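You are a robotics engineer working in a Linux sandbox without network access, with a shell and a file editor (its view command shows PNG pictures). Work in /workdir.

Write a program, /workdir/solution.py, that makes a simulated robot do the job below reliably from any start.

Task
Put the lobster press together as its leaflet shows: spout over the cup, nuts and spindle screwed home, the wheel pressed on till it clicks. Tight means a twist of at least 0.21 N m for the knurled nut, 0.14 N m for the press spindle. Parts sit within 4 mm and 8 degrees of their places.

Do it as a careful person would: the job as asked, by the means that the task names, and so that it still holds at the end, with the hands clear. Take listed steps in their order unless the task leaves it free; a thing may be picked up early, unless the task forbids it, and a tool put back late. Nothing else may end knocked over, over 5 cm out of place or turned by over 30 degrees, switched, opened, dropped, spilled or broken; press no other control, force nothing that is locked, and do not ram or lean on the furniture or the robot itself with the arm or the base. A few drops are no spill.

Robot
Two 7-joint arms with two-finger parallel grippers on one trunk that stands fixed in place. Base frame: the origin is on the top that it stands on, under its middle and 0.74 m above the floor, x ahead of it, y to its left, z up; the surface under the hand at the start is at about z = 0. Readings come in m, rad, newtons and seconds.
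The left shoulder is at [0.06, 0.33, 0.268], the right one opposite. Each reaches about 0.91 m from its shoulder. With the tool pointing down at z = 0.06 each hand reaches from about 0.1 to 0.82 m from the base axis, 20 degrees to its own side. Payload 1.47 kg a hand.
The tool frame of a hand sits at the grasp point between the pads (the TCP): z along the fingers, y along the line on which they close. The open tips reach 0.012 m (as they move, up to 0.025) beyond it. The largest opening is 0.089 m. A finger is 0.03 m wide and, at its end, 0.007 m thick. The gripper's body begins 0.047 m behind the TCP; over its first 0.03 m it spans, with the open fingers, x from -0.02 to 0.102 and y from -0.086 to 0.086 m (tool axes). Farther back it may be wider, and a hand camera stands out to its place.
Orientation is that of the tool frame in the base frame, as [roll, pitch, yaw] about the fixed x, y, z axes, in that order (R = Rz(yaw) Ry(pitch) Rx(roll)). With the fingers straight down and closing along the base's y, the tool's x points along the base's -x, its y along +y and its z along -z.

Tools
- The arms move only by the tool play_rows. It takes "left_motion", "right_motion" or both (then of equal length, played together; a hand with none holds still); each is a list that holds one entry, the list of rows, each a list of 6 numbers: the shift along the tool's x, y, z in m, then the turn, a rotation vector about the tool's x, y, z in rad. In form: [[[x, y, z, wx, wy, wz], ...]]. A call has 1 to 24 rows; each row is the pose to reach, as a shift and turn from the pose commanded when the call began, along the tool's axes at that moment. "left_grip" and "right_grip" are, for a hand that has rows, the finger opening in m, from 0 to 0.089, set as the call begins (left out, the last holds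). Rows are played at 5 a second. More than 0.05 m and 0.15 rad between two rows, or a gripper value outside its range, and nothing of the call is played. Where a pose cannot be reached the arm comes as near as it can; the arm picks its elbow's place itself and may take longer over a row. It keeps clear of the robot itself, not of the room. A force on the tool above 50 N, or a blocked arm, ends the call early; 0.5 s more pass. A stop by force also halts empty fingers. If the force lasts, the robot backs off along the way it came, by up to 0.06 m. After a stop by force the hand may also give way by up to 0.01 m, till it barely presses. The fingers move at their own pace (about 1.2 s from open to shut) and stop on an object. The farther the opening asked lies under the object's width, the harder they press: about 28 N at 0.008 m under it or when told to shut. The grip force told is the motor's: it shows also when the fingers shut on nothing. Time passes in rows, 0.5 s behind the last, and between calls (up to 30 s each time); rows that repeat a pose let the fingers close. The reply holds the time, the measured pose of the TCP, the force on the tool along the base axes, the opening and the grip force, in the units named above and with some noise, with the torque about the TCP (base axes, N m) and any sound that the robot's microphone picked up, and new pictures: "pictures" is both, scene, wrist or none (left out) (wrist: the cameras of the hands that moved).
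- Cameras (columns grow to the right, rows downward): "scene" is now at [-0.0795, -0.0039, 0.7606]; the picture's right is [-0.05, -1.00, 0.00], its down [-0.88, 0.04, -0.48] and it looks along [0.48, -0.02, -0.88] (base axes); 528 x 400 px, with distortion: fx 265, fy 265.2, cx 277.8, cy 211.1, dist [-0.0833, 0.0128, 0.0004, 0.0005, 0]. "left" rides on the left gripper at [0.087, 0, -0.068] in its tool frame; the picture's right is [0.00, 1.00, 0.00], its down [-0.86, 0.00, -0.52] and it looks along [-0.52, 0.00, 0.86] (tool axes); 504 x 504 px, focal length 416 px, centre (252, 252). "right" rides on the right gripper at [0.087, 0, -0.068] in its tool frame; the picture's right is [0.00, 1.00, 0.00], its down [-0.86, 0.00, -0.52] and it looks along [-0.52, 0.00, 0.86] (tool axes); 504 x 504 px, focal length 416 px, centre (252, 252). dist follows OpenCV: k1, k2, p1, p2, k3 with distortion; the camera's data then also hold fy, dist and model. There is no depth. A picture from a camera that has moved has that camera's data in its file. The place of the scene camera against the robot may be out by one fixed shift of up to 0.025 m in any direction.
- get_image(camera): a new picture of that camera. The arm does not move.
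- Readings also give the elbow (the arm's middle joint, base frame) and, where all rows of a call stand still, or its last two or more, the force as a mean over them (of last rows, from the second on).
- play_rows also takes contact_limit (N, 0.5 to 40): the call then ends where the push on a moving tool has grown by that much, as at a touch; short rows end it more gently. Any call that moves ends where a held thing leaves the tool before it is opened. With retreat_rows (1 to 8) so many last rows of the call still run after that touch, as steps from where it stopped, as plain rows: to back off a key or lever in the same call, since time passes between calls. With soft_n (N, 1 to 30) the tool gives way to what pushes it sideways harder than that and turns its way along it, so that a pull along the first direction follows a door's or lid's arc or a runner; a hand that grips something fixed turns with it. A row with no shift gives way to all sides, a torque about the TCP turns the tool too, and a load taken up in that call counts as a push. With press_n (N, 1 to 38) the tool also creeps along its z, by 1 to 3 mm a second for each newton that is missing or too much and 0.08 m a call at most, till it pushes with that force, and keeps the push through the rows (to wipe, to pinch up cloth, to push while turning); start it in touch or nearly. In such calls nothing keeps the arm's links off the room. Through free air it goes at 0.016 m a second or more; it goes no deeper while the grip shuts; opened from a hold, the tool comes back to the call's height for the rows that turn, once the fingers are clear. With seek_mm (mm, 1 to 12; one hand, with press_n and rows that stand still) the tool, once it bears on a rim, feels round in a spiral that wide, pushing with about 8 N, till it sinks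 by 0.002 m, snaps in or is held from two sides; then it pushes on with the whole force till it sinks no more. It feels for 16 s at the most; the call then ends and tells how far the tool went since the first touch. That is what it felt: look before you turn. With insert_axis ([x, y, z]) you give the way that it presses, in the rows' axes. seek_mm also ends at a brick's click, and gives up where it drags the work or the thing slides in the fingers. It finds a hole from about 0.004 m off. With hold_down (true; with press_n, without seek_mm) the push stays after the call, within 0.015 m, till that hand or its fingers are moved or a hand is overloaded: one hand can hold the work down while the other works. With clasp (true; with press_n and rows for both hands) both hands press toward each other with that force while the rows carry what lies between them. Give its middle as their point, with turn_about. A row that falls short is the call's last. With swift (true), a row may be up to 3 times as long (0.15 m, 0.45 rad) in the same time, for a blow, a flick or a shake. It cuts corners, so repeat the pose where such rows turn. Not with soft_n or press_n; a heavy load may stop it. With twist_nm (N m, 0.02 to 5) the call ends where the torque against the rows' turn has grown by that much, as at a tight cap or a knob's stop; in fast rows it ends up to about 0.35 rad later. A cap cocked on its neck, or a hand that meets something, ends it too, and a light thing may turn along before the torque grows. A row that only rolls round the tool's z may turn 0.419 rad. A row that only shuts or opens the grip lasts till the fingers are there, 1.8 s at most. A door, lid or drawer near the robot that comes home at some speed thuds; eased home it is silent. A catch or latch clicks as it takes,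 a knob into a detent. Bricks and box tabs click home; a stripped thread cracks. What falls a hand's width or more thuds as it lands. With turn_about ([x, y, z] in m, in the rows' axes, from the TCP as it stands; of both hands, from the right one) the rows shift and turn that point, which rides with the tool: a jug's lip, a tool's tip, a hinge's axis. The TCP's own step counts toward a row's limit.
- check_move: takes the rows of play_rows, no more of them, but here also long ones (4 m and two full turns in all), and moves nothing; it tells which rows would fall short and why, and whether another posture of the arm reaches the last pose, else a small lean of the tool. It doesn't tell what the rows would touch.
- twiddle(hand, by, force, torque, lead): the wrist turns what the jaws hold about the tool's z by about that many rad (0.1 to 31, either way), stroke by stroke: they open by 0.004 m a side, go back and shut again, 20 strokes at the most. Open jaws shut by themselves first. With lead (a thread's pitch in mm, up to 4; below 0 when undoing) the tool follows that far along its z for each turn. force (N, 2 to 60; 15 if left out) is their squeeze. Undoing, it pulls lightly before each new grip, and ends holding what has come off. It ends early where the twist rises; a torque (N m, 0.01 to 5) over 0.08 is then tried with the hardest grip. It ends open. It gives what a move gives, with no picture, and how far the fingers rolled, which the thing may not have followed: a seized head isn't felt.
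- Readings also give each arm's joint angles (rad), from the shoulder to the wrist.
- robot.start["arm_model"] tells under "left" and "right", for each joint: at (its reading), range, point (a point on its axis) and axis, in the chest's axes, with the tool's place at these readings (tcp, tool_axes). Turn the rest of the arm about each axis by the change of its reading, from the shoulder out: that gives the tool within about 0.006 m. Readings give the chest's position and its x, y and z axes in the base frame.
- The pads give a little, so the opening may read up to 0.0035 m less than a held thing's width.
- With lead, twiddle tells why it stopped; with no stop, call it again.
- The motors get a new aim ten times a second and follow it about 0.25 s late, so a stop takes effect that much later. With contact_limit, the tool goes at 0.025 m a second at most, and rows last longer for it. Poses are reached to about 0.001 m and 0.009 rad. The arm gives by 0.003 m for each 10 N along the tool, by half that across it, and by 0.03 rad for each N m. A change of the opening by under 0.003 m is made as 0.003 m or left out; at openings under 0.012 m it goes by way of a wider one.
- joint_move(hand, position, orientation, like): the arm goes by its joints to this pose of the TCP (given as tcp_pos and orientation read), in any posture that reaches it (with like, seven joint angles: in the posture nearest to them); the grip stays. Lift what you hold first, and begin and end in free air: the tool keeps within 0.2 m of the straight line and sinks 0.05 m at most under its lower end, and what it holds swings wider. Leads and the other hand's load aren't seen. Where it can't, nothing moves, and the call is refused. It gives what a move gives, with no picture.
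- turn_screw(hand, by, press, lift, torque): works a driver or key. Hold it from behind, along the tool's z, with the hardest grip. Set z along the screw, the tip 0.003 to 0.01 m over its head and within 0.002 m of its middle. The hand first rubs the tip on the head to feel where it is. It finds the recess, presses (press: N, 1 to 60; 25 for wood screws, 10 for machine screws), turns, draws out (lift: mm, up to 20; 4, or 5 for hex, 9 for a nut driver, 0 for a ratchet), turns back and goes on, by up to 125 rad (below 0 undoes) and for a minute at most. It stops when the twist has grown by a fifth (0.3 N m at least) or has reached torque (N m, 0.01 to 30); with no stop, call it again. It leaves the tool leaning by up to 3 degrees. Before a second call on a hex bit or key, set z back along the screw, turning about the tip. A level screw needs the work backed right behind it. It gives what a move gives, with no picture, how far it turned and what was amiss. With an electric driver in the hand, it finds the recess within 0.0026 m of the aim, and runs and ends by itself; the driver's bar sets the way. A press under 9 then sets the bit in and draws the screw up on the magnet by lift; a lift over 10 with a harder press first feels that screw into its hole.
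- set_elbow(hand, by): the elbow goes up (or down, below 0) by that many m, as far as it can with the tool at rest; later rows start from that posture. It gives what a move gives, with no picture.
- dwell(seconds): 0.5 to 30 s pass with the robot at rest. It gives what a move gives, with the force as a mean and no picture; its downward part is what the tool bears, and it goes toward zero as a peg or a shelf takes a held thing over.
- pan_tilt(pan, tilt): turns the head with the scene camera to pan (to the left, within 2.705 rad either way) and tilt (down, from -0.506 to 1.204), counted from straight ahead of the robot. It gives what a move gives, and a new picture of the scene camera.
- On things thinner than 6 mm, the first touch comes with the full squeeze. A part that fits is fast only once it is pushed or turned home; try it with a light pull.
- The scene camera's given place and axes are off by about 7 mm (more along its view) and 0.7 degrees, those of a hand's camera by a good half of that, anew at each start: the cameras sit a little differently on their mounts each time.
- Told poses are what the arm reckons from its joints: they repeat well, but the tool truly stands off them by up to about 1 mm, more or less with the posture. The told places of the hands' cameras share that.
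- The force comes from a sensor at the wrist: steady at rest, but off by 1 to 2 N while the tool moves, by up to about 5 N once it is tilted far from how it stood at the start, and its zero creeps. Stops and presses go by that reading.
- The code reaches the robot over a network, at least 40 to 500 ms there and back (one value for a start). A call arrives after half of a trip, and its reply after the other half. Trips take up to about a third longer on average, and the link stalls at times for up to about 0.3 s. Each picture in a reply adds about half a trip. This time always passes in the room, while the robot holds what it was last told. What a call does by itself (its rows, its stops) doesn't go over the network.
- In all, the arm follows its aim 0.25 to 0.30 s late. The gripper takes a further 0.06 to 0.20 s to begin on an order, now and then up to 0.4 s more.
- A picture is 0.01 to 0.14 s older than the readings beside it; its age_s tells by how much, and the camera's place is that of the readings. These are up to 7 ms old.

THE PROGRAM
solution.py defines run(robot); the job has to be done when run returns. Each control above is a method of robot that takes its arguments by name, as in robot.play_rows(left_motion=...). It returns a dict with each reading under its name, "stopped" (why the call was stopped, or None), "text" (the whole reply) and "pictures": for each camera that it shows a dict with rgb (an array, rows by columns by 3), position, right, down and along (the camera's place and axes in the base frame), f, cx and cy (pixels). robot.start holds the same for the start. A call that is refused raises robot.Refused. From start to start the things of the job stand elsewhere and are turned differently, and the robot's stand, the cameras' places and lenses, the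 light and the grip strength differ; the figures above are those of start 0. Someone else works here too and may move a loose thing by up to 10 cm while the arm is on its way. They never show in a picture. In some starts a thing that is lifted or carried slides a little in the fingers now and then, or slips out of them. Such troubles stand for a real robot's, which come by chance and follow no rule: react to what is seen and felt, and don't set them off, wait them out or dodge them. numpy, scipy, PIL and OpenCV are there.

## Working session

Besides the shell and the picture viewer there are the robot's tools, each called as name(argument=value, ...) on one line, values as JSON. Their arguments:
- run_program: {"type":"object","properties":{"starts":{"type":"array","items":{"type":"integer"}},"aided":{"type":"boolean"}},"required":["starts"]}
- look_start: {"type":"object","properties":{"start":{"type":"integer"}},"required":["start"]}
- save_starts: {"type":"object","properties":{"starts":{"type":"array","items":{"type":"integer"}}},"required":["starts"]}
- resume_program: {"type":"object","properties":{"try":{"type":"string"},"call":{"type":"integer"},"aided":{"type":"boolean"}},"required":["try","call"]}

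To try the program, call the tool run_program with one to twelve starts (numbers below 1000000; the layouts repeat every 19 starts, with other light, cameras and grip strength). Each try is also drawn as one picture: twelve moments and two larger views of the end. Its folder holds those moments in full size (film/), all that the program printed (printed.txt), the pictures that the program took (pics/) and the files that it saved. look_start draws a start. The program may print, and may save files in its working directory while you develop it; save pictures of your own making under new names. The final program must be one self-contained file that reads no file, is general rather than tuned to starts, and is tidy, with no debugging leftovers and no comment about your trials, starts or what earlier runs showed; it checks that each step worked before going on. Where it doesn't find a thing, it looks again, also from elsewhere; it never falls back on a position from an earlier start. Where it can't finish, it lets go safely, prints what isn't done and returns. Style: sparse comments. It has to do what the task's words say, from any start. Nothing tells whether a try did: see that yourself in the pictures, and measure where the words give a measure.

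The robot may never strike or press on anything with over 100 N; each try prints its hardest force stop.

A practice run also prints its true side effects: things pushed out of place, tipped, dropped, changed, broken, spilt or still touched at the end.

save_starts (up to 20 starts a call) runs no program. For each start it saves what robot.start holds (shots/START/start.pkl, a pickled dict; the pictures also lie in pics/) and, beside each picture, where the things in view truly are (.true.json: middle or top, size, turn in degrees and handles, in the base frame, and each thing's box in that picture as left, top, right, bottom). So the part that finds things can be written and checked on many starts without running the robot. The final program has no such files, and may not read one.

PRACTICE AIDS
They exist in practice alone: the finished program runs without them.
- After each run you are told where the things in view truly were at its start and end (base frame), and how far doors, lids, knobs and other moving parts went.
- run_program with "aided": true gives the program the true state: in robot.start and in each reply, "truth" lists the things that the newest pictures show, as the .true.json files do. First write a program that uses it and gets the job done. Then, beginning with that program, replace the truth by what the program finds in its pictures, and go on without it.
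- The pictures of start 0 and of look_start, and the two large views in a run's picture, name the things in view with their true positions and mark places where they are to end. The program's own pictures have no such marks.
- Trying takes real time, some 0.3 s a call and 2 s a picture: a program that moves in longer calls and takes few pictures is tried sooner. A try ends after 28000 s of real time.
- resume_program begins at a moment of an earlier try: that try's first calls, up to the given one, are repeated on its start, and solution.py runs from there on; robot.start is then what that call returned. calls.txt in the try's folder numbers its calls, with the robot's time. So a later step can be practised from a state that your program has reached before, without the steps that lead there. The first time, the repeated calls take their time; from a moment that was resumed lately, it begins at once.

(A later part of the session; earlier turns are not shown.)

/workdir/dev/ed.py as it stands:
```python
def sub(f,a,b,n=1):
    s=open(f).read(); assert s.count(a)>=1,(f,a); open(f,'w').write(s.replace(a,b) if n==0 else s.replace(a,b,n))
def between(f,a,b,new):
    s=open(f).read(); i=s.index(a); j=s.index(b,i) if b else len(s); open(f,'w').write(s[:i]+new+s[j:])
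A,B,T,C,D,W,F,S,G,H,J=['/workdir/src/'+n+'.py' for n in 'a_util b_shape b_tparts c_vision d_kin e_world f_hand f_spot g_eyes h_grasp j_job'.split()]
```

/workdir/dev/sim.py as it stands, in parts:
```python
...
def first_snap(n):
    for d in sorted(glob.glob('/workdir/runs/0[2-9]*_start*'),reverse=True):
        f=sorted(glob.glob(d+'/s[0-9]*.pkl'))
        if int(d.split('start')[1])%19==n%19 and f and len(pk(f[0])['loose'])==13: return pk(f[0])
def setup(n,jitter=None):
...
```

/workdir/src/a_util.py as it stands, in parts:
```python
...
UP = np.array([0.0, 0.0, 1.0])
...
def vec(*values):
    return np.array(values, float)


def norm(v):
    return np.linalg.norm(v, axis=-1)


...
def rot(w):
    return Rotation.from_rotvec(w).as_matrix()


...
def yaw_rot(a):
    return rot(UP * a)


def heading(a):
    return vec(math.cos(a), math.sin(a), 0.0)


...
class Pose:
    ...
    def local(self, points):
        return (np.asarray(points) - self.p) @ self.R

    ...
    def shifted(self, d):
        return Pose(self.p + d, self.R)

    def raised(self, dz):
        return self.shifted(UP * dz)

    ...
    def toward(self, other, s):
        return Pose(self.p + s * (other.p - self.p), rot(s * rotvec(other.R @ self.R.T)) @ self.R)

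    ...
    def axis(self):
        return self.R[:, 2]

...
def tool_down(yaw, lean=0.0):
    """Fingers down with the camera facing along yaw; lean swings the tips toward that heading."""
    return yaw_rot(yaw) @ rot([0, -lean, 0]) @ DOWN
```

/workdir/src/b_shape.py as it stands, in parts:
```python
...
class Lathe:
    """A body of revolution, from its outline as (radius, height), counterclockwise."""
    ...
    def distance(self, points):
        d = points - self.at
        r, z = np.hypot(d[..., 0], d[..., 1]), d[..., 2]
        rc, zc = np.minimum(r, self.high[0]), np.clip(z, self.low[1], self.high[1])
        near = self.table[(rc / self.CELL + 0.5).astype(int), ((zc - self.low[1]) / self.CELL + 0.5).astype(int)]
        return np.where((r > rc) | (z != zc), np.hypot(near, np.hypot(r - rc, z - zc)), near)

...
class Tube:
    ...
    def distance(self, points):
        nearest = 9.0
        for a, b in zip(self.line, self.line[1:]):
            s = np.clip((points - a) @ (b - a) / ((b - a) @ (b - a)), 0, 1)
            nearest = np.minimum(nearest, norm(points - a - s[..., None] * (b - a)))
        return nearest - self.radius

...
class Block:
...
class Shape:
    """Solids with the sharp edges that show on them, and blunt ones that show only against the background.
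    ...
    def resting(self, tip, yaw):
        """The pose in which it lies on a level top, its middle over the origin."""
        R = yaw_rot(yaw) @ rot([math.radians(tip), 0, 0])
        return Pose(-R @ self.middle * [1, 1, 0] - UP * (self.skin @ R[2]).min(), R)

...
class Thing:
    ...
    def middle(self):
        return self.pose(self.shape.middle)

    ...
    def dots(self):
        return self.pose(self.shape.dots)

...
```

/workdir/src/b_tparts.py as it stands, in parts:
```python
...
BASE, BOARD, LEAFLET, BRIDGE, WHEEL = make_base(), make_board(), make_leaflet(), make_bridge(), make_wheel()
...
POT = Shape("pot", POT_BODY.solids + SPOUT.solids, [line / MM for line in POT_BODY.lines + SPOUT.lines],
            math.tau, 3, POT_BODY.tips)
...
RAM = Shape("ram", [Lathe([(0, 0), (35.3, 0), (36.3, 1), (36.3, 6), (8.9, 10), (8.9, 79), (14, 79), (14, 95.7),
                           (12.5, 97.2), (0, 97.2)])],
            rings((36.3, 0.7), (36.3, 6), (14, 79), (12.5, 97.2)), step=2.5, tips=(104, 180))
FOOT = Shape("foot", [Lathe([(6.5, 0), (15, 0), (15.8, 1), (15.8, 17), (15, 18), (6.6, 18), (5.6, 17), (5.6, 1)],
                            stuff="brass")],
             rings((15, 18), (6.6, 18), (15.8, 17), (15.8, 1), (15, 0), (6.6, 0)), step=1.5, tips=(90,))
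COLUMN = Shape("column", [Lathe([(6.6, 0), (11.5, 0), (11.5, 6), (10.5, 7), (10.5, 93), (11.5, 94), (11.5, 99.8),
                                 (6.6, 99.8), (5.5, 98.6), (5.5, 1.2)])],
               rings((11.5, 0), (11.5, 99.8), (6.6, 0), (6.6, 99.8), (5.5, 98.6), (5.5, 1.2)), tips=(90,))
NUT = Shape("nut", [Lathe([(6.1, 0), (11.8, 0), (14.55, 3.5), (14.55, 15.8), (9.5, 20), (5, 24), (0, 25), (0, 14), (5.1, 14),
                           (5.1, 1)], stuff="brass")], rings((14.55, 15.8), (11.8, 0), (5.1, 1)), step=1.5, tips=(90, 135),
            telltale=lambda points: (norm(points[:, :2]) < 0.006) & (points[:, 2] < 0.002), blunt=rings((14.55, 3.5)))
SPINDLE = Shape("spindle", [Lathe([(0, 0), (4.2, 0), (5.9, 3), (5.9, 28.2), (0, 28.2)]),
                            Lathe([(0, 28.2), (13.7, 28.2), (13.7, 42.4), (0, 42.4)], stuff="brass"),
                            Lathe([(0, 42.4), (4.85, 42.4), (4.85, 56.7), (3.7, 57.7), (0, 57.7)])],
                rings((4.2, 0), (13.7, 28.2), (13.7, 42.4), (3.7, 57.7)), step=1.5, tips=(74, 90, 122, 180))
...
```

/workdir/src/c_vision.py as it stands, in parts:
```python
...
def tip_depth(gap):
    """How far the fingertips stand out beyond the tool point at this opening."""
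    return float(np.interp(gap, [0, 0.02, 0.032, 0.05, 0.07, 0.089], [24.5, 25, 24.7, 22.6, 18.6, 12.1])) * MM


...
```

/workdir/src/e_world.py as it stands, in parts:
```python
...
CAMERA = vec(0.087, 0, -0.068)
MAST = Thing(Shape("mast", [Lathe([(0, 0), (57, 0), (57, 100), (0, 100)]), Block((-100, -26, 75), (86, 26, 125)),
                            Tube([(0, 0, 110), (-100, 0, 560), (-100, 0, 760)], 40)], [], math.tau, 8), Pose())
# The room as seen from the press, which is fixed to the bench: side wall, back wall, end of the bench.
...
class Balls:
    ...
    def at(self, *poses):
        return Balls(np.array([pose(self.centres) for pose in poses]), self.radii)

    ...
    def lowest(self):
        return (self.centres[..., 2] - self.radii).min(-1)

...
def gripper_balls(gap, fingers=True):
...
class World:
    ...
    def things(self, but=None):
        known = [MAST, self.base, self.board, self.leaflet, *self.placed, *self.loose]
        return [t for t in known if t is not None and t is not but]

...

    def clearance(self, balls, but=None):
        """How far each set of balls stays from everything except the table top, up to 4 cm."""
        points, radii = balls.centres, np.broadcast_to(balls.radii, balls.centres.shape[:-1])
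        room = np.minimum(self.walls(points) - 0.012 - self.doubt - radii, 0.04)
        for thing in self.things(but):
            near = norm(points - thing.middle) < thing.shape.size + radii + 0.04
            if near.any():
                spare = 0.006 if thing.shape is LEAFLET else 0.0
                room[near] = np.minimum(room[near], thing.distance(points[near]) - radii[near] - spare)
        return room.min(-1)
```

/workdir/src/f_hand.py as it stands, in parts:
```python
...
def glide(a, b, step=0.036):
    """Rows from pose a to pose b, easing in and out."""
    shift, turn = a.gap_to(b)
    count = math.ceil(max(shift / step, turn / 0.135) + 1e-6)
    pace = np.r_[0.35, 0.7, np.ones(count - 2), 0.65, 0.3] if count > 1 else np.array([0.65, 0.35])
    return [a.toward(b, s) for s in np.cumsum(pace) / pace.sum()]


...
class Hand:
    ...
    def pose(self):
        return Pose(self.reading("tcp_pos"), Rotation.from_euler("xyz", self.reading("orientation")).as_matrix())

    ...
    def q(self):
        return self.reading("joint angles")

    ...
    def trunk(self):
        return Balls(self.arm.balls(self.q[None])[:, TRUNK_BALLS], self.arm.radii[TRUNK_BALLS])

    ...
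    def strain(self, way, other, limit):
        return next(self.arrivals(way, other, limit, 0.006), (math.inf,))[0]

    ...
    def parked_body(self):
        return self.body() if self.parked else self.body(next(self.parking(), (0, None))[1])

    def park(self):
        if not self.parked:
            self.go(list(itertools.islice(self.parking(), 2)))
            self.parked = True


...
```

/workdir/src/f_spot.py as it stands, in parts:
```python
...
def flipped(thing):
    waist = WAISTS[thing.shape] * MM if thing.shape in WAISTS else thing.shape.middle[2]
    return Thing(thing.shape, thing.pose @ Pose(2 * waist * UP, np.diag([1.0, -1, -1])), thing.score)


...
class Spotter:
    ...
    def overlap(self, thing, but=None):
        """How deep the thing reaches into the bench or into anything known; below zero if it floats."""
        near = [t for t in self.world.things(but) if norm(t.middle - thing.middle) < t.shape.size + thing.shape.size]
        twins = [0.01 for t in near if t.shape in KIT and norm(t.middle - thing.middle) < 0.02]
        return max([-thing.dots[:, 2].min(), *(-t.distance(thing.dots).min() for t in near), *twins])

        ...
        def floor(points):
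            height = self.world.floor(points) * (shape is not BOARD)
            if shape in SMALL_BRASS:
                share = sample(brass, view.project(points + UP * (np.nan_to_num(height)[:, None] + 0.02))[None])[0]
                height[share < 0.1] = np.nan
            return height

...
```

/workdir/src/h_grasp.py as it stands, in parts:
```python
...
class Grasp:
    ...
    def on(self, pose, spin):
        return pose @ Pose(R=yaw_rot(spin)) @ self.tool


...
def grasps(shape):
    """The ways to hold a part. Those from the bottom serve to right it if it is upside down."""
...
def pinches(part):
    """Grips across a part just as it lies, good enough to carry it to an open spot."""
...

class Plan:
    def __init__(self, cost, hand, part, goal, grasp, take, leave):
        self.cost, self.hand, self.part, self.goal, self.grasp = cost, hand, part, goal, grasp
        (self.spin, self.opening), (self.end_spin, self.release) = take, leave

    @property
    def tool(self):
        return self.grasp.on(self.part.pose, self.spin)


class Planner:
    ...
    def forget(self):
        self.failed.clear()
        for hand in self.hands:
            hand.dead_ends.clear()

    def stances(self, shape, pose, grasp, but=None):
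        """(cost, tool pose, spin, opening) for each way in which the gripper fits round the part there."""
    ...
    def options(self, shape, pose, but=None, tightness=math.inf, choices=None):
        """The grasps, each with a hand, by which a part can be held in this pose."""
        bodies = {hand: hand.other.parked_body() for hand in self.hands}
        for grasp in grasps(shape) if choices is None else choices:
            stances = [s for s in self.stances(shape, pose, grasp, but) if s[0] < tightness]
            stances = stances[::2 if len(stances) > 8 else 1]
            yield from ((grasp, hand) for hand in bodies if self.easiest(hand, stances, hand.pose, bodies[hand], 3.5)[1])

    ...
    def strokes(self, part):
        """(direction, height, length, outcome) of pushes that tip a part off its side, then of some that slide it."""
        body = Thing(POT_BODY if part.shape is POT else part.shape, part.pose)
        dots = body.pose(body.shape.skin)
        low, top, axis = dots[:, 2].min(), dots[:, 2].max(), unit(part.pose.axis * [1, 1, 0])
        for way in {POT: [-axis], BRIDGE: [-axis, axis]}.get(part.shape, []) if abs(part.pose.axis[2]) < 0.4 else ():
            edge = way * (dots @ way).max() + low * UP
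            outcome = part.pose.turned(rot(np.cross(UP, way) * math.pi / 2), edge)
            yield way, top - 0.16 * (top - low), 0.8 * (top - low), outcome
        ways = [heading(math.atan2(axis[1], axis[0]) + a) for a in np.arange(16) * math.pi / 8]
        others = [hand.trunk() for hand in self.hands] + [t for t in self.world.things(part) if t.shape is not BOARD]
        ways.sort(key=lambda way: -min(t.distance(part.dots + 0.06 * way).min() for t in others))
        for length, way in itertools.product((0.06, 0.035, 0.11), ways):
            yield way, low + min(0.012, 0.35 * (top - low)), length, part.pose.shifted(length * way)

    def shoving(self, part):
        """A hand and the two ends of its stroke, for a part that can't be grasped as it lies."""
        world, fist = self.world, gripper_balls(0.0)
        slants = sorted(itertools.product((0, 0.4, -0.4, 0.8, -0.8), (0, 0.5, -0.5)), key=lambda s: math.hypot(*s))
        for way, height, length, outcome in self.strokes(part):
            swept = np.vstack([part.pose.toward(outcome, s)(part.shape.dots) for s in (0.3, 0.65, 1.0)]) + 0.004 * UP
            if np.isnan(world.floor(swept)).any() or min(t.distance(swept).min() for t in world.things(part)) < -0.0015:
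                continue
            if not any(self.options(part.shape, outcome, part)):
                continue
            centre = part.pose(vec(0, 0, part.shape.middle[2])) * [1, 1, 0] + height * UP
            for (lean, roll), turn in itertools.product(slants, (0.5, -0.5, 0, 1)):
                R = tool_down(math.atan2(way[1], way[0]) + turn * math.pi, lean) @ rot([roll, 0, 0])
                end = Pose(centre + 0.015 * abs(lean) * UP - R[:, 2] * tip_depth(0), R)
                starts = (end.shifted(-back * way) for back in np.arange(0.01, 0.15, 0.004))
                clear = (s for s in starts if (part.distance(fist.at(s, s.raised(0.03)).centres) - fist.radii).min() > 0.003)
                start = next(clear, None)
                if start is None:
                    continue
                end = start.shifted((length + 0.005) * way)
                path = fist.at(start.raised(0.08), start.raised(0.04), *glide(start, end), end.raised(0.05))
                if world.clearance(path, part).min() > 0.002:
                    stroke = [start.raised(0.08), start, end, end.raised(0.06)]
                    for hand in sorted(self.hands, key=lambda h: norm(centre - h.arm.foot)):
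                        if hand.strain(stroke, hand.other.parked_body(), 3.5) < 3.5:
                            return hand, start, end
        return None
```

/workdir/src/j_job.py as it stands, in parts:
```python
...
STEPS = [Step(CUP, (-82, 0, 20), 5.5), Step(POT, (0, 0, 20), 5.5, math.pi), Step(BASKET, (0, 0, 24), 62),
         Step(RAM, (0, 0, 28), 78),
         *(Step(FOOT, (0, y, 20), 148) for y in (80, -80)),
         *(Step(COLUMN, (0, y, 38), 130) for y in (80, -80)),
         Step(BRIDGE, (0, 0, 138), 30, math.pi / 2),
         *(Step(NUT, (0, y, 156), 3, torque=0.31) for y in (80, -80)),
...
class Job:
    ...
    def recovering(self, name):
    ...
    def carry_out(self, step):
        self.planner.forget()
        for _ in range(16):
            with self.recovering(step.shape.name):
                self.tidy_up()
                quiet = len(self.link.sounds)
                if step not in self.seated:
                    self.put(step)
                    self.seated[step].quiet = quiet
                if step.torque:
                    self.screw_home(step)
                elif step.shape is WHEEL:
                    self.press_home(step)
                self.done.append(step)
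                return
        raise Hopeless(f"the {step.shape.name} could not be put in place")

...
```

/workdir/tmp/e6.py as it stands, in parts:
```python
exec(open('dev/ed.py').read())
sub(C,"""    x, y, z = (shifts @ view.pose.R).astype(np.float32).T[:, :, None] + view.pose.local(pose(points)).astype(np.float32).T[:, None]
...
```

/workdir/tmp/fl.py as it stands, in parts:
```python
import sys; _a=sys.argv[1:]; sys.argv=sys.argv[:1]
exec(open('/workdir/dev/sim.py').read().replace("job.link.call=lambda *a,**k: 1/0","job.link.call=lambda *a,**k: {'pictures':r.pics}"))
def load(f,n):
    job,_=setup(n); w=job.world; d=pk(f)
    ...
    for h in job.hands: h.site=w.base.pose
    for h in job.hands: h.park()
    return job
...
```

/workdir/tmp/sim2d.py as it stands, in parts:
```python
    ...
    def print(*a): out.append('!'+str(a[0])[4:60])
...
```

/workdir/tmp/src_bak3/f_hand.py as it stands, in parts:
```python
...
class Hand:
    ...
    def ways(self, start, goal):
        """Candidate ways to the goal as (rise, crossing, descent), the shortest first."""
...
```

View /workdir/tmp/mast.png

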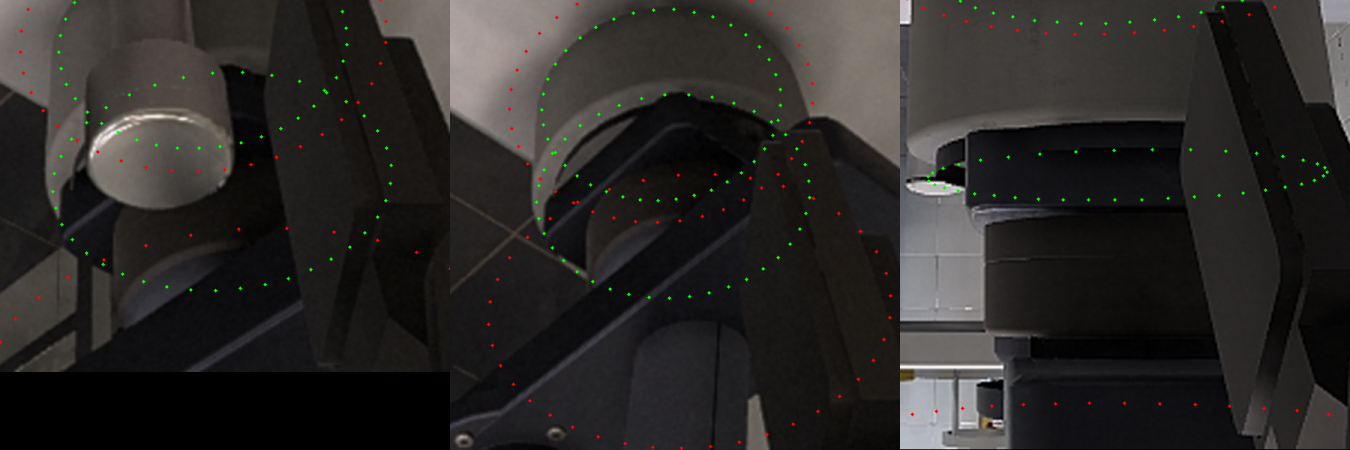

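```bash
cd /workdir && python - <<'E'
exec(open('dev/ed.py').read())
sub(W,'''MAST = Thing(Shape("mast", [Lathe([(0, 0), (57, 0), (57, 100), (0, 100)]), Block((-100, -26, 75), (86, 26, 125)),
                            Tube([(0, 0, 110), (-100, 0, 560), (-100, 0, 760)], 40)], [], math.tau, 8), Pose())''',
'''MAST = Thing(Shape("mast", [Lathe([(0, 0), (53, 0), (53, 60), (42, 60), (42, 100), (0, 100)]),
                            Block((-100, -26, 75), (86, 26, 125)),
                            Tube([(0, 0, 110), (-100, 0, 560), (-100, 0, 760)], 40)], [], math.tau, 8), Pose())''')
sub(S,'''        return max([-thing.dots[:, 2].min(), *(-t.distance(thing.dots).min() for t in near), *twins])''',
'''        depths = (-t.distance(thing.dots).min() - 0.018 * (t is MAST) for t in near)
        return max([-thing.dots[:, 2].min(), *depths, *twins])''')
E
cat > tmp/st.py <<'E'
exec(open('/workdir/tmp/fl.py').read())
_jobs={}
def stage(n,k):
    """layout n with the first k steps done; the part of step k is taken off the bench"""
    if n not in _jobs:
        job,_=setup(n); _jobs[n]=job,list(job.world.loose)
        for h in job.hands[::-1]: h.park()
    job,loose=_jobs[n]; w=job.world; w.loose=list(loose); w.placed=[]; job.planner.forget()
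    for s in STEPS[:k+1]:
        w.loose.remove(next(t for t in w.loose if t.shape is s.shape))
    w.placed=[Thing(s.shape,w.base.pose@s.place) for s in STEPS[:k]]
    return job
def lay(job,shape,tip,yaw,xy):
    c=Thing(shape,shape.resting(tip,yaw)); c.pose=c.pose.shifted((vec(*xy,0)-c.middle)*[1,1,0]); return c
def verdict(job,part):
    P=job.planner; t0=time.process_time(); job.world.loose.append(part)
    try:
        if any(P.options(part.shape,part.pose,part)) or (part.shape in (FOOT,COLUMN) and any(P.options(part.shape,flipped(part).pose,part))): return 'grasp',0
        if any(P.options(part.shape,part.pose,part,choices=pinches(part))): return 'pinch',0
        r=P.shoving(part)
        return ('shove' if r else 'NONE'),round(time.process_time()-t0),*((r[0].name,(r[2].p-r[1].p).round(3),r[1].axis.round(2)) if r else ())
    finally: job.world.loose.remove(part)
E
cat > tmp/f4.py <<'E'
exec(open('/workdir/tmp/st.py').read())
job=stage(18,3); print('ram',verdict(job,lay(job,RAM,0,0,(0.042,0.066))))
job=stage(1,7); w=job.world; print('base plate',BASE.solids[0].low if hasattr(BASE.solids[0],'low') else '',BASE.solids[0].high,'leaflet dist at z',[(z,round(float(w.leaflet.distance(vec(0.5,0.1,z)[None])[0]),3)) for z in (0.005,0.05,0.1,0.15,0.2,0.25)], w.base.pose.p)
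print('col',verdict(job,lay(job,COLUMN,90,math.pi/2,(0.511,0.086))))
job=stage(2,10); print('nut',verdict(job,lay(job,NUT,90,0,(0.463,-0.17))),verdict(job,lay(job,NUT,90,math.pi,(0.463,-0.17))))
E
python tmp/f4.py; grep -n "def make_leaflet" -A8 src/b_tparts.py; grep -n "def resting" -A8 src/b_shape.py
```

```text
ram ('grasp', 0)
base plate [-0.1175 -0.1075  0.    ] [0.0615 0.1075 0.0199] leaflet dist at z [(0.005, 0.029), (0.05, 0.048), (0.1, 0.071), (0.15, 0.093), (0.2, 0.116), (0.25, 0.138)] [0.38649888 0.10417772 0.        ]
col ('NONE', 9)
nut ('NONE', 21) ('NONE', 21)
33:def make_leaflet():
34-    sheet = Block((0, -210, 0), (1, 210, 297), "paper", Pose(R=rot([0, 0.468, 0])))
35-    flap = Block((0, -210, 0), (193, 210, 1), "paper")
36-    return Shape("leaflet", [sheet, flap], [sheet.lines()[i] for i in (1, 2, 6, 9)], math.tau, 8)
37-
38-
39-def make_bridge():
40-    bar = Block((-97.6, -14.7, 0), (97.6, 14.7, 17.7))
41-    holes = (-80, 5.85), (0, 6.75), (80, 5.85)
168:    def resting(self, tip, yaw):
169-        """The pose in which it lies on a level top, its middle over the origin."""
170-        R = yaw_rot(yaw) @ rot([math.radians(tip), 0, 0])
171-        return Pose(-R @ self.middle * [1, 1, 0] - UP * (self.skin @ R[2]).min(), R)
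172-
173-    def rests(self, tips, fineness):
174-        """Resting poses, turned in steps that move no point by more than `fineness`."""
175-        poses = []
176-        for tip in tips:
```

```bash
cd /workdir && cat > tmp/f5.py <<'E'
exec(open('/workdir/tmp/st.py').read())
def explore(job,part):
    w=job.world; P=job.planner; w.loose.append(part); fist=gripper_balls(0.0)
    fit=[(g,s) for g in grasps(part.shape) for s in P.stances(part.shape,part.pose,g,part)]
    print(part.shape.name,'gripper fits',len(fit),[s[1].axis.round(2).tolist() for g,s in fit[:4]], 'pinch fits',sum(len(P.stances(part.shape,part.pose,g,part)) for g in pinches(part)))
    for way in (vec(0,1,0),vec(0,-1,0),heading(1.2),heading(-1.2)):
        L=[l for l in (0.035,0.06,0.09,0.12,0.16,0.2,0.25) if any(P.options(part.shape,part.pose.shifted(l*way),part))]
        ok=[]
        for lean,roll,turn in itertools.product((0,0.3,-0.3,0.6,-0.6),(0,0.15,-0.15,0.3,-0.3,0.45,-0.45),(0.5,-0.5,0,1)):
            R=tool_down(math.atan2(way[1],way[0])+turn*math.pi,lean)@rot([roll,0,0])
            end=Pose(part.middle*[1,1,0]+0.009*UP+0.015*abs(lean)*UP-R[:,2]*tip_depth(0),R)
            start=next(s for s in (end.shifted(-b*way) for b in np.arange(0.01,0.15,0.004)) if (part.distance(fist.at(s,s.raised(0.03)).centres)-fist.radii).min()>0.003)
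            end=start.shifted(((L or [0.1])[0]+0.005)*way); c=w.clearance(fist.at(start.raised(0.08),start.raised(0.04),*glide(start,end),end.raised(0.05)),part).min()
            if c>0.002: ok.append((lean,roll,turn,round(c*1000),[round(min(h.strain([start.raised(0.08),start,end,end.raised(0.06)],h.other.parked_body(),3.5),9),1) for h in job.hands]))
        print(' way',way.round(1),'graspable after',L,'fits',len(ok),[(a,b,c,d,[float(x) for x in e]) for a,b,c,d,e in ok if min(e)<9][:5])
    w.loose.remove(part)
job=stage(1,7); explore(job,lay(job,COLUMN,90,0,(0.511,0.086)))
job=stage(2,10); explore(job,lay(job,NUT,90,math.pi/2,(0.463,-0.17)));  explore(job,lay(job,NUT,90,-math.pi/2,(0.463,-0.17)))
E
python tmp/f5.py
```

```text
column gripper fits 0 [] pinch fits 0
 way [0. 1. 0.] graspable after [0.2, 0.25] fits 6 [(0, 0.15, 0, 2, [0.0, 0.0]), (0, -0.15, 1, 2, [0.0, 0.0]), (0.3, 0.15, 0, 3, [0.0, 0.0]), (0.3, -0.15, 1, 3, [0.0, 9.0]), (-0.3, 0.15, 0, 3, [0.0, 9.0])]
 way [ 0. -1.  0.] graspable after [0.2, 0.25] fits 4 [(0.3, 0.15, 1, 2, [0.0, 0.0]), (0.3, -0.15, 0, 3, [0.0, 0.0]), (-0.3, 0.15, 1, 3, [0.0, 0.0]), (-0.3, -0.15, 0, 2, [0.0, 0.0])]
 way [0.4 0.9 0. ] graspable after [] fits 0 []
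 way [ 0.4 -0.9  0. ] graspable after [0.2, 0.25] fits 0 []
nut gripper fits 0 [] pinch fits 0
 way [0. 1. 0.] graspable after [0.06, 0.09, 0.12, 0.16, 0.2, 0.25] fits 0 []
 way [ 0. -1.  0.] graspable after [0.12, 0.16, 0.2, 0.25] fits 0 []
 way [0.4 0.9 0. ] graspable after [0.09, 0.2, 0.25] fits 0 []
 way [ 0.4 -0.9  0. ] graspable after [] fits 0 []
nut gripper fits 0 [] pinch fits 0
 way [0. 1. 0.] graspable after [0.06, 0.09, 0.12, 0.16, 0.2, 0.25] fits 0 []
 way [ 0. -1.  0.] graspable after [0.12, 0.16, 0.2, 0.25] fits 0 []
 way [0.4 0.9 0. ] graspable after [0.09, 0.2, 0.25] fits 0 []
 way [ 0.4 -0.9  0. ] graspable after [0.12] fits 0 []
```

```bash
cd /workdir && cat > tmp/f6.py <<'E'
exec(open('/workdir/tmp/st.py').read())
def dense(job,part,slack):
    w=job.world; fist=gripper_balls(0.0); w.loose.append(part); keep=w.leaflet.pose; w.leaflet.pose=keep.shifted(vec(slack,0,0))
    Rs=[(l,a,s,rot(l*heading(a+math.pi/2))@tool_down(s)) for l in (0,0.15,0.3,0.45,0.6,0.8,1.0) for a in np.arange(24 if l else 1)*math.tau/24 for s in np.arange(24)*math.tau/24]
    R=np.array([r[3] for r in Rs]); t0=time.process_time()
    for way in (vec(0,1,0),vec(0,-1,0),heading(1.2),heading(-1.2)):
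        tip=part.middle*[1,1,0]-0.032*way; p=tip-R[:,:,2]*tip_depth(0); p[:,2]+=0.004-fist.on(p,R).lowest()
        alive=np.arange(len(R)); best=None
        for d in np.arange(0,0.17,0.01):
            ok=w.clearance(fist.on(p[alive]+d*way,R[alive]),part)>0.002
            if not ok.any(): break
            alive=alive[ok]; best=d
        print(' slack',slack,'way',way.round(1),'travel',best and round(best,2),len(alive),[(Rs[i][0],round(math.degrees(Rs[i][1])),round(math.degrees(Rs[i][2]))) for i in alive[:5]] if best is not None else '',round(time.process_time()-t0))
    w.loose.remove(part); w.leaflet.pose=keep
job=stage(2,10)
for s in (0,0.008): dense(job,lay(job,NUT,90,math.pi/2,(0.463,-0.17)),s)
print('middle'); dense(job,lay(job,NUT,0,0,(0.463,-0.196)),0.008)
print('mid gap'); dense(job,lay(job,NUT,0,0,(0.485,-0.196)),0.0)
print('at leaflet'); dense(job,lay(job,NUT,0,0,(0.505,-0.196)),0.008)
for n in range(19):
    d=first_snap(n); print(n,round(float(Pose(*d['base'][1]).local(d['leaflet'][1][0][None])[0][0]),3),end='; ')
E
python tmp/f6.py
```

```text
 slack 0 way [0. 1. 0.] travel 0.16 11 [(0.3, 0, 315), (0.3, 15, 315), (0.3, 30, 45), (0.3, 345, 315), (0.45, 60, 60)] 1
 slack 0 way [ 0. -1.  0.] travel 0.16 1 [(0.45, 315, 315)] 2
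 slack 0 way [0.4 0.9 0. ] travel 0.04 1 [(1.0, 75, 270)] 4
 slack 0 way [ 0.4 -0.9  0. ] travel 0.07 1 [(1.0, 90, 270)] 5
 slack 0.008 way [0. 1. 0.] travel 0.16 25 [(0.3, 0, 315), (0.3, 15, 315), (0.3, 30, 45), (0.3, 345, 315), (0.45, 30, 60)] 1
 slack 0.008 way [ 0. -1.  0.] travel 0.16 5 [(0.45, 30, 60), (0.45, 45, 45), (0.45, 315, 315), (0.45, 330, 300), (0.45, 330, 315)] 2
 slack 0.008 way [0.4 0.9 0. ] travel 0.06 1 [(1.0, 75, 270)] 3
 slack 0.008 way [ 0.4 -0.9  0. ] travel 0.07 2 [(1.0, 75, 270), (1.0, 90, 270)] 5
middle
 slack 0.008 way [0. 1. 0.] travel 0.16 8 [(0.3, 30, 45), (0.3, 345, 315), (0.45, 30, 60), (0.45, 45, 45), (0.45, 45, 315)] 1
 slack 0.008 way [ 0. -1.  0.] travel 0.16 10 [(0.3, 15, 45), (0.45, 30, 60), (0.45, 45, 45), (0.45, 315, 45), (0.45, 315, 315)] 2
 slack 0.008 way [0.4 0.9 0. ] travel 0.01 1 [(1.0, 270, 120)] 4
 slack 0.008 way [ 0.4 -0.9  0. ] travel 0.07 1 [(1.0, 75, 270)] 5
mid gap
 slack 0.0 way [0. 1. 0.] travel 0.16 3 [(0.45, 285, 315), (0.6, 90, 60), (0.8, 90, 60)] 1
 slack 0.0 way [ 0. -1.  0.] travel 0.16 5 [(0.3, 285, 45), (0.3, 300, 315), (0.45, 285, 315), (0.6, 270, 300), (0.8, 270, 300)] 2
 slack 0.0 way [0.4 0.9 0. ] travel 0.05 4 [(0.45, 270, 300), (0.6, 270, 300), (0.8, 270, 300), (1.0, 255, 210)] 3
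 slack 0.0 way [ 0.4 -0.9  0. ] travel 0.05 2 [(0.45, 90, 60), (0.6, 90, 60)] 4
at leaflet
 slack 0.008 way [0. 1. 0.] travel 0.16 2 [(0.45, 120, 135), (0.8, 105, 75)] 1
 slack 0.008 way [ 0. -1.  0.] travel 0.16 46 [(0.15, 150, 120), (0.15, 165, 60), (0.15, 165, 75), (0.15, 165, 120), (0.15, 165, 240)] 2
 slack 0.008 way [0.4 0.9 0. ] travel 0.04 7 [(0.3, 225, 105), (0.45, 240, 90), (0.45, 240, 105), (0.45, 240, 225), (0.45, 240, 285)] 3
 slack 0.008 way [ 0.4 -0.9  0. ] travel 0.05 1 [(1.0, 105, 285)] 3
0 0.159; 1 0.142; 2 0.132; 3 0.14; 4 0.118; 5 0.143; 6 0.148; 7 0.244; 8 0.13; 9 0.142; 10 0.168; 11 0.15; 12 0.16; 13 0.143; 14 0.137; 15 0.149; 16 0.147; 17 0.149; 18 0.141; 
```

```bash
cd /workdir && python - <<'E'
exec(open('dev/ed.py').read())
sub(H,'''class Plan:
''','''@cache
def slants():
    """Orientations of the shut hand for a push along x: square to it first, then those that suit narrow gaps."""
    leans = sorted(itertools.product((0, 0.4, -0.4, 0.8, -0.8), (0, 0.5, -0.5)), key=lambda s: math.hypot(*s))
    square = [tool_down(turn * math.pi, lean) @ rot([roll, 0, 0]) for lean, roll in leans for turn in (0.5, -0.5, 0, 1)]
    turns = np.arange(24) * math.tau / 24
    skew = sorted(itertools.product((0.15, 0.3, 0.45, 0.6, 0.8), turns, turns),
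                  key=lambda s: s[0] * (1 + 0.5 * math.cos(s[1])) + 0.4 * abs(math.sin(2 * s[2])))
    return np.array(square + [rot(lean * heading(side + math.pi / 2)) @ tool_down(turn) for lean, side, turn in skew])


class Plan:
''')
between(H,"        ways = [heading(math.atan2(axis[1], axis[0]) + a)",None,'''        ways = [heading(math.atan2(axis[1], axis[0]) + a) for a in np.arange(16) * math.pi / 8]
        ways += [heading(self.world.base.pose.yaw + a) for a in np.arange(4) * math.pi / 2]
        others = [hand.trunk() for hand in self.hands] + [t for t in self.world.things(part) if t.shape is not BOARD]
        ways.sort(key=lambda way: -min(t.distance(part.dots + 0.06 * way).min() for t in others))
        for length, way in itertools.product((0.06, 0.035, 0.11, 0.16, 0.21), ways):
            yield way, low + min(0.012, 0.35 * (top - low)), length, part.pose.shifted(length * way)

    def pushes(self, part, way, height, length):
        """The two ends of those strokes for which the shut hand has room."""
        fist, R = gripper_balls(0.0), yaw_rot(math.atan2(way[1], way[0])) @ slants()
        centre = part.pose(vec(0, 0, part.shape.middle[2]))
        behind, p = ((centre - part.dots) @ way).max() + 0.016, centre - R[:, :, 2] * tip_depth(0)
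        p[:, 2] += height - 0.001 - fist.on(p, R).lowest()
        for share in (0.0, 1.0, 0.5):
            roomy = self.world.clearance(fist.on(p + (share * length - behind) * way, R), part) > 0.0
            p, R = p[roomy], R[roomy]
            if not len(p):
                return
        for tool in map(Pose, p[:80], R):
            starts = (tool.shifted(-back * way) for back in np.arange(0.01, 0.15, 0.004))
            clear = (s for s in starts if (part.distance(fist.at(s, s.raised(0.03)).centres) - fist.radii).min() > 0.003)
            for start in itertools.islice(clear, 1):
                end = start.shifted((length + 0.005) * way)
                path = glide(start.raised(0.08), start, 0.02) + glide(start, end, 0.015) + glide(end, end.raised(0.08), 0.02)
                if self.world.clearance(fist.at(*path), part).min() > 0.0015:
                    yield start, end

    def shoving(self, part):
        """A hand and the two ends of its stroke, for a part that can't be grasped as it lies."""
        def room(points):
            return min(t.distance(points + 0.004 * UP).min() for t in self.world.things(part))

        least, hands = min(room(part.dots), 0.0) - 0.0015, sorted(self.hands, key=lambda h: norm(part.middle - h.arm.foot))
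        for way, height, length, outcome in self.strokes(part):
            swept = np.vstack([part.pose.toward(outcome, s)(part.shape.dots) for s in np.linspace(0.25, 1, 6)])
            if np.isnan(self.world.floor(swept)).any() or room(swept) < least:
                continue
            if any(self.options(part.shape, outcome, part)):
                for (start, end), hand in ((s, h) for s in self.pushes(part, way, height, length) for h in hands):
                    if hand.strain([start.raised(0.08), start, end, end.raised(0.06)], hand.other.parked_body(), 3.5) < 3.5:
                        return hand, start, end
        return None
''')
sub(J,"        for _ in range(16):\n            with self.recovering(step.shape.name):","        for _ in range(24):\n            with self.recovering(step.shape.name):")
E
cat > tmp/f4.py <<'E'
exec(open('/workdir/tmp/st.py').read())
job=stage(1,7); print('col',verdict(job,lay(job,COLUMN,90,0,(0.511,0.086))))
job=stage(2,10); print('nut',verdict(job,lay(job,NUT,90,math.pi/2,(0.463,-0.17))),verdict(job,lay(job,NUT,0,0,(0.463,-0.196))))
print([round(float((rot(0.3*heading(s+math.pi/2))@tool_down(0))[0,2]),2) for s in (0,math.pi)])
E
python tmp/f4.py
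cat > tmp/mc.py <<'E'
exec(open('/workdir/tmp/st.py').read())
seed=int(_a[0]); rng=np.random.default_rng(seed); T0=time.time()
while time.time()-T0<float(_a[1]):
    n=int(rng.integers(19)); k=int(rng.integers(13)); job=stage(n,k); w=job.world; shape=STEPS[k].shape
    for _ in range(200):
        tip=float(rng.choice([0,*shape.tips])); loc=vec(rng.uniform(0.0,0.2),rng.uniform(-0.2,0.2),0) if _a[2]=='back' else vec(*rng.normal(0,0.16,2),0)
        c=lay(job,shape,tip,rng.uniform(0,7),w.base.pose(loc)[:2]); f=w.floor(c.dots)
        if np.ptp(f)==0 and (shape is not SPINDLE or tip):
            c.pose=c.pose.raised(f[0])
            if min(t.distance(c.dots+0.002*UP).min() for t in w.things())>0.0005 and min(h.trunk().distance(c.dots).min() for h in job.hands)>-0.005: break
    else: continue
    v=verdict(job,c); _print(v[0],n,k,shape.name,int(tip),(loc*1000).round()[:2].astype(int).tolist(),'floor',round(f[0]*1000),'axis',c.pose.axis.round(2).tolist(),'t',v[1],flush=True)
E
(python tmp/mc.py 1 420 back > tmp/mc1.txt 2>&1 & python tmp/mc.py 2 420 all > tmp/mc2.txt 2>&1; wait); for f in tmp/mc1.txt tmp/mc2.txt; do cut -d' ' -f1 $f | sort | uniq -c | tr '\n' ' '; echo; grep NONE $f | cut -c6-; done
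```

```text
col ('shove', 24, 'left', array([0.   , 0.215, 0.   ]), array([ 0.15, -0.  , -0.99]))
nut ('shove', 6, 'right', array([0.   , 0.065, 0.   ]), array([-0.29,  0.08, -0.96])) ('shove', 47, 'right', array([0.   , 0.115, 0.   ]), array([-0.29,  0.08, -0.96]))
[-0.3, 0.3]
      3        1 Traceback       1 TypeError: 
      3        1 Traceback       1 TypeError: 
```

```bash
cd /workdir && tail -4 tmp/mc1.txt; sed -i '1a _a=_A' tmp/mc.py && sed -i '1i import sys; _A=sys.argv[1:]' tmp/mc.py && sed -i 's/_a\[/_A[/g; /^_a=_A/d' tmp/mc.py && timeout 100 python tmp/mc.py 1 10 back
```

```text
  File "/workdir/tmp/mc.py", line 2, in <module>
    seed=int(_a[0]); rng=np.random.default_rng(seed); T0=time.time()
             ~~^^^
TypeError: 'float' object is not subscriptable
grasp 8 6 column 90 [29, 179] floor 0 axis [0.82, 0.57, 0.0] t 0
grasp 18 11 spindle 180 [81, -119] floor 0 axis [0.0, 0.0, -1.0] t 0
```

```bash
cd /workdir && (timeout 560 python tmp/mc.py 1 420 back > tmp/mc1.txt 2>&1 & timeout 560 python tmp/mc.py 2 420 all > tmp/mc2.txt 2>&1; wait); for f in tmp/mc1.txt tmp/mc2.txt; do cut -d' ' -f1 $f | sort | uniq -c | tr '\n' ' '; echo; grep NONE $f | cut -c6-; done
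```

```text
      8 NONE      24 grasp       1 pinch       4 shove 
2 0 cup 0 [183, -184] floor 0 axis [0.0, 0.0, 1.0] t 100
14 9 nut 90 [171, 145] floor 0 axis [-0.15, -0.99, 0.0] t 44
17 1 pot 180 [39, 198] floor 0 axis [0.0, 0.0, -1.0] t 4
10 1 pot 180 [119, 167] floor 0 axis [-0.0, -0.0, -1.0] t 5
9 5 foot 90 [169, -150] floor 0 axis [-0.91, -0.41, 0.0] t 34
4 6 column 0 [190, -138] floor 0 axis [0.0, 0.0, 1.0] t 109
5 1 pot 180 [166, -129] floor 0 axis [-0.0, 0.0, -1.0] t 4
1 5 foot 0 [183, 142] floor 0 axis [0.0, 0.0, 1.0] t 76
     12 NONE      45 grasp       3 shove 
9 11 spindle 74 [181, 166] floor 0 axis [-0.05, 0.96, 0.28] t 45
1 3 ram 104 [242, -1] floor 0 axis [-0.75, 0.62, -0.24] t 22
1 12 wheel 180 [269, 122] floor 0 axis [0.0, 0.0, -1.0] t 24
10 4 foot 90 [232, -95] floor 0 axis [-0.1, -0.99, 0.0] t 31
12 7 column 90 [332, -8] floor 0 axis [0.06, -1.0, 0.0] t 14
9 2 basket 0 [218, -208] floor 0 axis [0.0, 0.0, 1.0] t 79
2 1 pot 180 [48, 420] floor 0 axis [-0.0, -0.0, -1.0] t 5
8 3 ram 104 [192, -95] floor 0 axis [-0.05, -0.97, -0.24] t 30
3 10 nut 90 [243, 15] floor 0 axis [-0.91, 0.42, 0.0] t 40
3 4 foot 90 [186, 124] floor 0 axis [1.0, -0.02, 0.0] t 35
13 10 nut 135 [236, 51] floor 0 axis [0.7, 0.09, -0.71] t 22
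12 7 column 0 [302, 33] floor 0 axis [0.0, 0.0, 1.0] t 104
```

```bash
cd /workdir && python - <<'E'
s=open('tmp/mc.py').read()
s=s.replace("if np.ptp(f)==0 and (shape is not SPINDLE or tip):","q=w.leaflet.pose.local(c.middle[None])[0]\n        if np.ptp(f)==0 and (shape is not SPINDLE or tip) and not (q[0]>0 and abs(q[1])<0.22) and not (shape is POT and tip>150):")
open('tmp/mc.py','w').write(s)
E
(timeout 560 python tmp/mc.py 3 440 back > tmp/mc1.txt 2>&1 & timeout 560 python tmp/mc.py 4 440 all > tmp/mc2.txt 2>&1; wait); for f in tmp/mc1.txt tmp/mc2.txt; do cut -d' ' -f1 $f | sort | uniq -c | tr '\n' ' '; echo; grep NONE $f | cut -c6-; done
```

```text
     17 NONE     338 grasp      14 pinch      34 shove 
8 4 foot 90 [121, -177] floor 0 axis [-0.12, -0.99, 0.0] t 38
11 1 pot 89 [120, -102] floor 0 axis [0.96, 0.3, 0.02] t 26
15 8 bridge 90 [107, 176] floor 0 axis [-0.96, 0.28, 0.0] t 2
18 8 bridge 90 [100, 114] floor 0 axis [-0.98, 0.2, 0.0] t 1
4 5 foot 90 [110, -185] floor 0 axis [0.6, -0.8, 0.0] t 41
14 8 bridge 90 [175, -105] floor 0 axis [-0.07, 1.0, 0.0] t 1
14 8 bridge 90 [54, 183] floor 0 axis [-0.61, 0.79, 0.0] t 1
10 8 bridge 90 [147, -177] floor 0 axis [1.0, 0.03, 0.0] t 2
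16 8 bridge 90 [115, 118] floor 0 axis [-0.98, -0.18, 0.0] t 2
2 10 nut 135 [120, -2] floor 0 axis [0.47, 0.52, -0.71] t 28
1 8 bridge 90 [93, 118] floor 0 axis [0.53, 0.85, 0.0] t 1
18 8 bridge 90 [133, -137] floor 0 axis [-0.88, -0.47, 0.0] t 2
12 8 bridge 90 [118, 89] floor 0 axis [-0.98, -0.2, 0.0] t 2
4 8 bridge 90 [90, 17] floor 0 axis [-0.98, -0.19, 0.0] t 2
8 8 bridge 90 [78, -132] floor 0 axis [-0.11, -0.99, 0.0] t 1
3 8 bridge 90 [0, 131] floor 0 axis [-0.07, 1.0, 0.0] t 1
4 10 nut 90 [104, -19] floor 0 axis [0.52, -0.86, 0.0] t 41
      8 NONE     396 grasp      10 pinch      29 shove 
0 9 nut 135 [-27, 59] floor 20 axis [-0.67, 0.22, -0.71] t 54
17 8 bridge 90 [-38, -416] floor 0 axis [0.32, 0.95, 0.0] t 1
17 8 bridge 90 [-179, 66] floor 0 axis [-0.8, 0.6, 0.0] t 1
15 6 column 90 [-280, -106] floor 0 axis [-0.94, -0.33, 0.0] t 22
16 8 bridge 90 [129, 50] floor 0 axis [-0.86, -0.52, 0.0] t 1
4 9 nut 135 [109, -16] floor 0 axis [0.7, 0.06, -0.71] t 24
9 8 bridge 90 [-243, 55] floor 0 axis [-0.62, -0.79, 0.0] t 1
3 11 spindle 74 [-48, -38] floor 20 axis [-0.84, 0.48, 0.28] t 72
```

```bash
cd /workdir && python - <<'E'
exec(open('dev/ed.py').read())
sub(W,"    def clearance(self, balls, but=None):","    def clearance(self, balls, but=None, leeway=0.006):")
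sub(W,"spare = 0.006 if thing.shape is LEAFLET else 0.0","spare = leeway if thing.shape is LEAFLET else 0.0")
sub(H,"    def pushes(self, part, way, height, length):","    def pushes(self, part, way, height, length, leeway):")
sub(H,"- behind) * way, R), part) > 0.0","- behind) * way, R), part, leeway) > 0.0")
sub(H,"if self.world.clearance(fist.at(*path), part).min() > 0.0015:","if self.world.clearance(fist.at(*path), part, leeway).min() > 0.0015:")
between(H,"            if any(self.options(part.shape, outcome, part)):\n                for (start",None,'''            if part.shape is BRIDGE and outcome.axis[2] < -0.5:
                outcome = flipped(Thing(BRIDGE, outcome)).pose
            for leeway in (0.006, -0.001) if any(self.options(part.shape, outcome, part)) else ():
                for (start, end), hand in ((s, h) for s in self.pushes(part, way, height, length, leeway) for h in hands):
                    if hand.strain([start.raised(0.08), start, end, end.raised(0.06)], hand.other.parked_body(), 3.5) < 3.5:
                        return hand, start, end
        return None
''')
from PIL import Image, ImageDraw
import glob,os
fs=sorted(glob.glob('runs/040_start147/pics/*.png')); print(' '.join(os.path.basename(f)[:3] for f in fs[14:70]))
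fs=[f for f in fs if 128<=int(os.path.basename(f)[:3])<=300][:32]
Wd=160; cols=8; rows=(len(fs)+cols-1)//cols
M=Image.new('RGB',(Wd*cols,Wd*rows))
for i,f in enumerate(fs):
    im=Image.open(f).convert('RGB').resize((Wd,Wd)); ImageDraw.Draw(im).text((3,3),os.path.basename(f)[:-4],fill=(255,0,0))
    M.paste(im,((i%cols)*Wd,(i//cols)*Wd))
M.save('tmp/m147.png')
E
grep -n "^def askew" -A5 src/*.py; grep -n "^def make_bridge" -A8 src/b_tparts.py | tail -5
```

```text
053 057 065 067 078 087 095 097 107 117 120 124 126 136 145 150 152 161 165 169 171 180 184 188 190 201 205 208 212 214 224 227 233 235 245 248 254 256 265 269 274 276 286 300 302 312 320 328 330 340 350 357 359 369 379 384
src/f_spot.py:34:def askew(thing):
src/f_spot.py-35-    """Whether it stands at an angle at which only something else can keep it."""
src/f_spot.py-36-    return min(abs(math.radians(tip) - thing.tilt) for tip in (0, *thing.shape.tips)) > 0.25
src/f_spot.py-37-
src/f_spot.py-38-
src/f_spot.py-39-def with_spout(views, pose, covers=()):
43-    lines = bar.lines() + [line for x, r in holes for line in rings((r, 17.7), (r, 0), x=x)]
44-    return Shape("bridge", [bar, *bores], lines, math.pi, 2.5, (90,), lambda points: np.abs(points[:, 1]) < 0.014)
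45-
46-
47-def make_wheel():
```

View /workdir/tmp/m147.png

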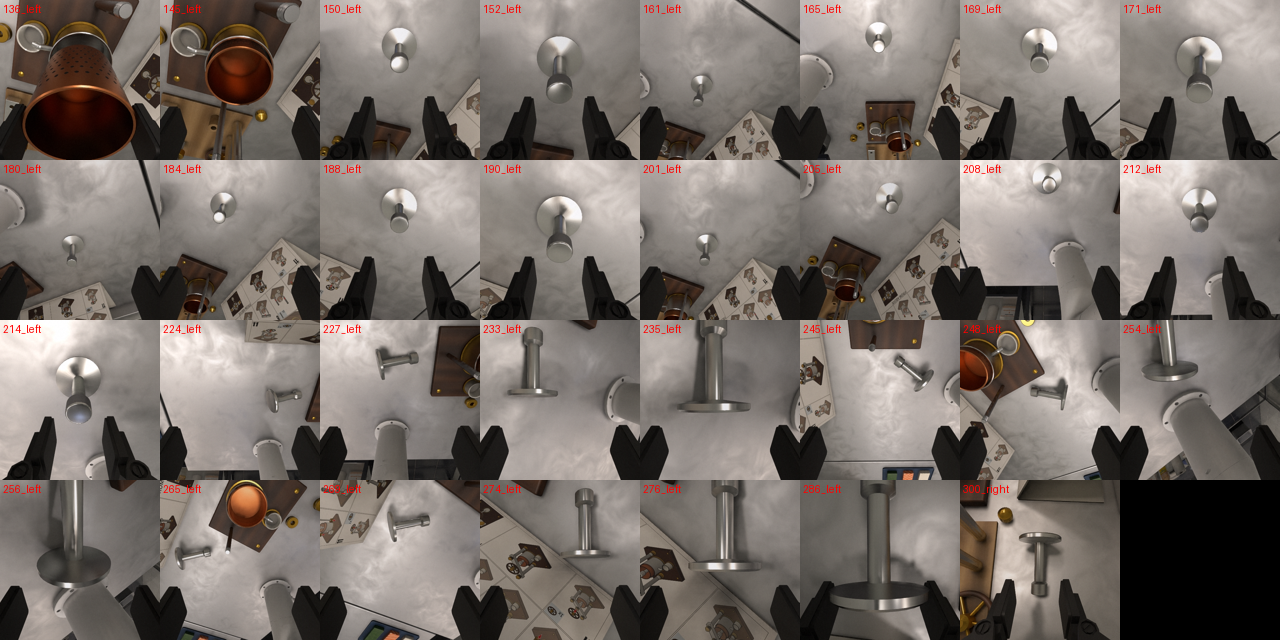

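```bash
cd /workdir && sed -n 124,180p runs/040_start147/calls.txt | awk '{printf "%s %s %s; ",$1,$2,substr($4,1,4)}'; echo; grep -l "ram: slipped" runs/0[23]*/printed.txt | while read f; do echo $f $(grep -c "ram: slipped" $f); done; grep -h "left the tool" runs/03[1-9]*/log.txt | awk '{print $3}' | sort | uniq -c; grep -h -A3 "^== ram" runs/036*/log.txt | grep -c gripped; grep -h -A9 "^== ram" runs/036*/log.txt | grep "TRUE" | cut -c1-70 | head -12
```

```text
124 275.6 get_; 125 279.6 play; 126 279.9 get_; 127 282.3 play; 128 284.4 play; 129 286.1 play; 130 288.1 play; 131 290.3 join; 132 292.6 play; 133 293.9 play; 134 294.2 get_; 135 297.6 join; 136 298.9 play; 137 299.2 get_; 138 304.6 join; 139 306.4 play; 140 307.7 play; 141 308.1 get_; 142 312.1 play; 143 312.4 get_; 144 314.8 play; 145 316.7 play; 146 318.4 play; 147 320.4 play; 148 323.2 join; 149 325.4 play; 150 326.7 play; 151 327.1 get_; 152 330.1 join; 153 331.4 play; 154 331.8 get_; 155 336.9 join; 156 338.8 play; 157 340.1 play; 158 340.4 get_; 159 344.5 play; 160 344.8 get_; 161 347.3 play; 162 349.2 play; 163 350.9 play; 164 352.9 play; 165 355.4 play; 166 358.4 join; 167 360.2 join; 168 362.4 play; 169 363.8 play; 170 364.1 get_; 171 367.4 join; 172 368.7 play; 173 369.0 get_; 174 374.9 join; 175 376.1 play; 176 376.5 get_; 177 380.0 join; 178 381.9 play; 179 383.1 play; 180 383.5 get_; 
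runs/024_start7/printed.txt 1
runs/027_start18/printed.txt 1
runs/027_start43/printed.txt 1
runs/028_start60/printed.txt 2
runs/028_start65/printed.txt 1
runs/031_start69/printed.txt 1
      5 joint_move
     18 play_rows
10
   TRUE-before [-0.2998, -0.0101, 0.8856] TRUE-est [-0.5753, -0.0842, 
   TRUE-before [0.2928, 0.6101, 0.674] TRUE-est [-0.7, 0.3, 1.5] tilt 
   TRUE-before [-0.1121, -0.5474, -0.3733] TRUE-est [-0.3975, -0.5017,
   TRUE-before [-0.0999, 0.0585, 0.1467] TRUE-est [-0.3835, -0.0955, 0
   TRUE-before [0.4, -0.2, 3.2] TRUE-est [-0.4781, -0.1171, 0.5712] ti
   TRUE-before [-1.7, -0.1, 0.4] TRUE-est [-2.0, -0.2, 0.5] tilt true 
   TRUE-before [1.5, -0.1, 0.3] TRUE-est [1.3, -0.2, 0.3] tilt true 0 
   TRUE-before [0.1627, 0.0515, -0.0628] TRUE-est [-0.1878, 0.5592, 0.
   TRUE-before [0.3836, 0.2581, -0.0914] TRUE-est [0.045, 0.375, -0.18
   TRUE-before [0.8052, -0.6373, -0.1722] TRUE-est [0.3705, -0.6369, 0
   TRUE-before [-0.9633, 0.0107, 0.6479] TRUE-est [-1.1, 0.2, 0.7] til
   TRUE-before [-0.0757, 0.1962, 0.7022] TRUE-est [-0.2, 0.2, 1.2] til
```

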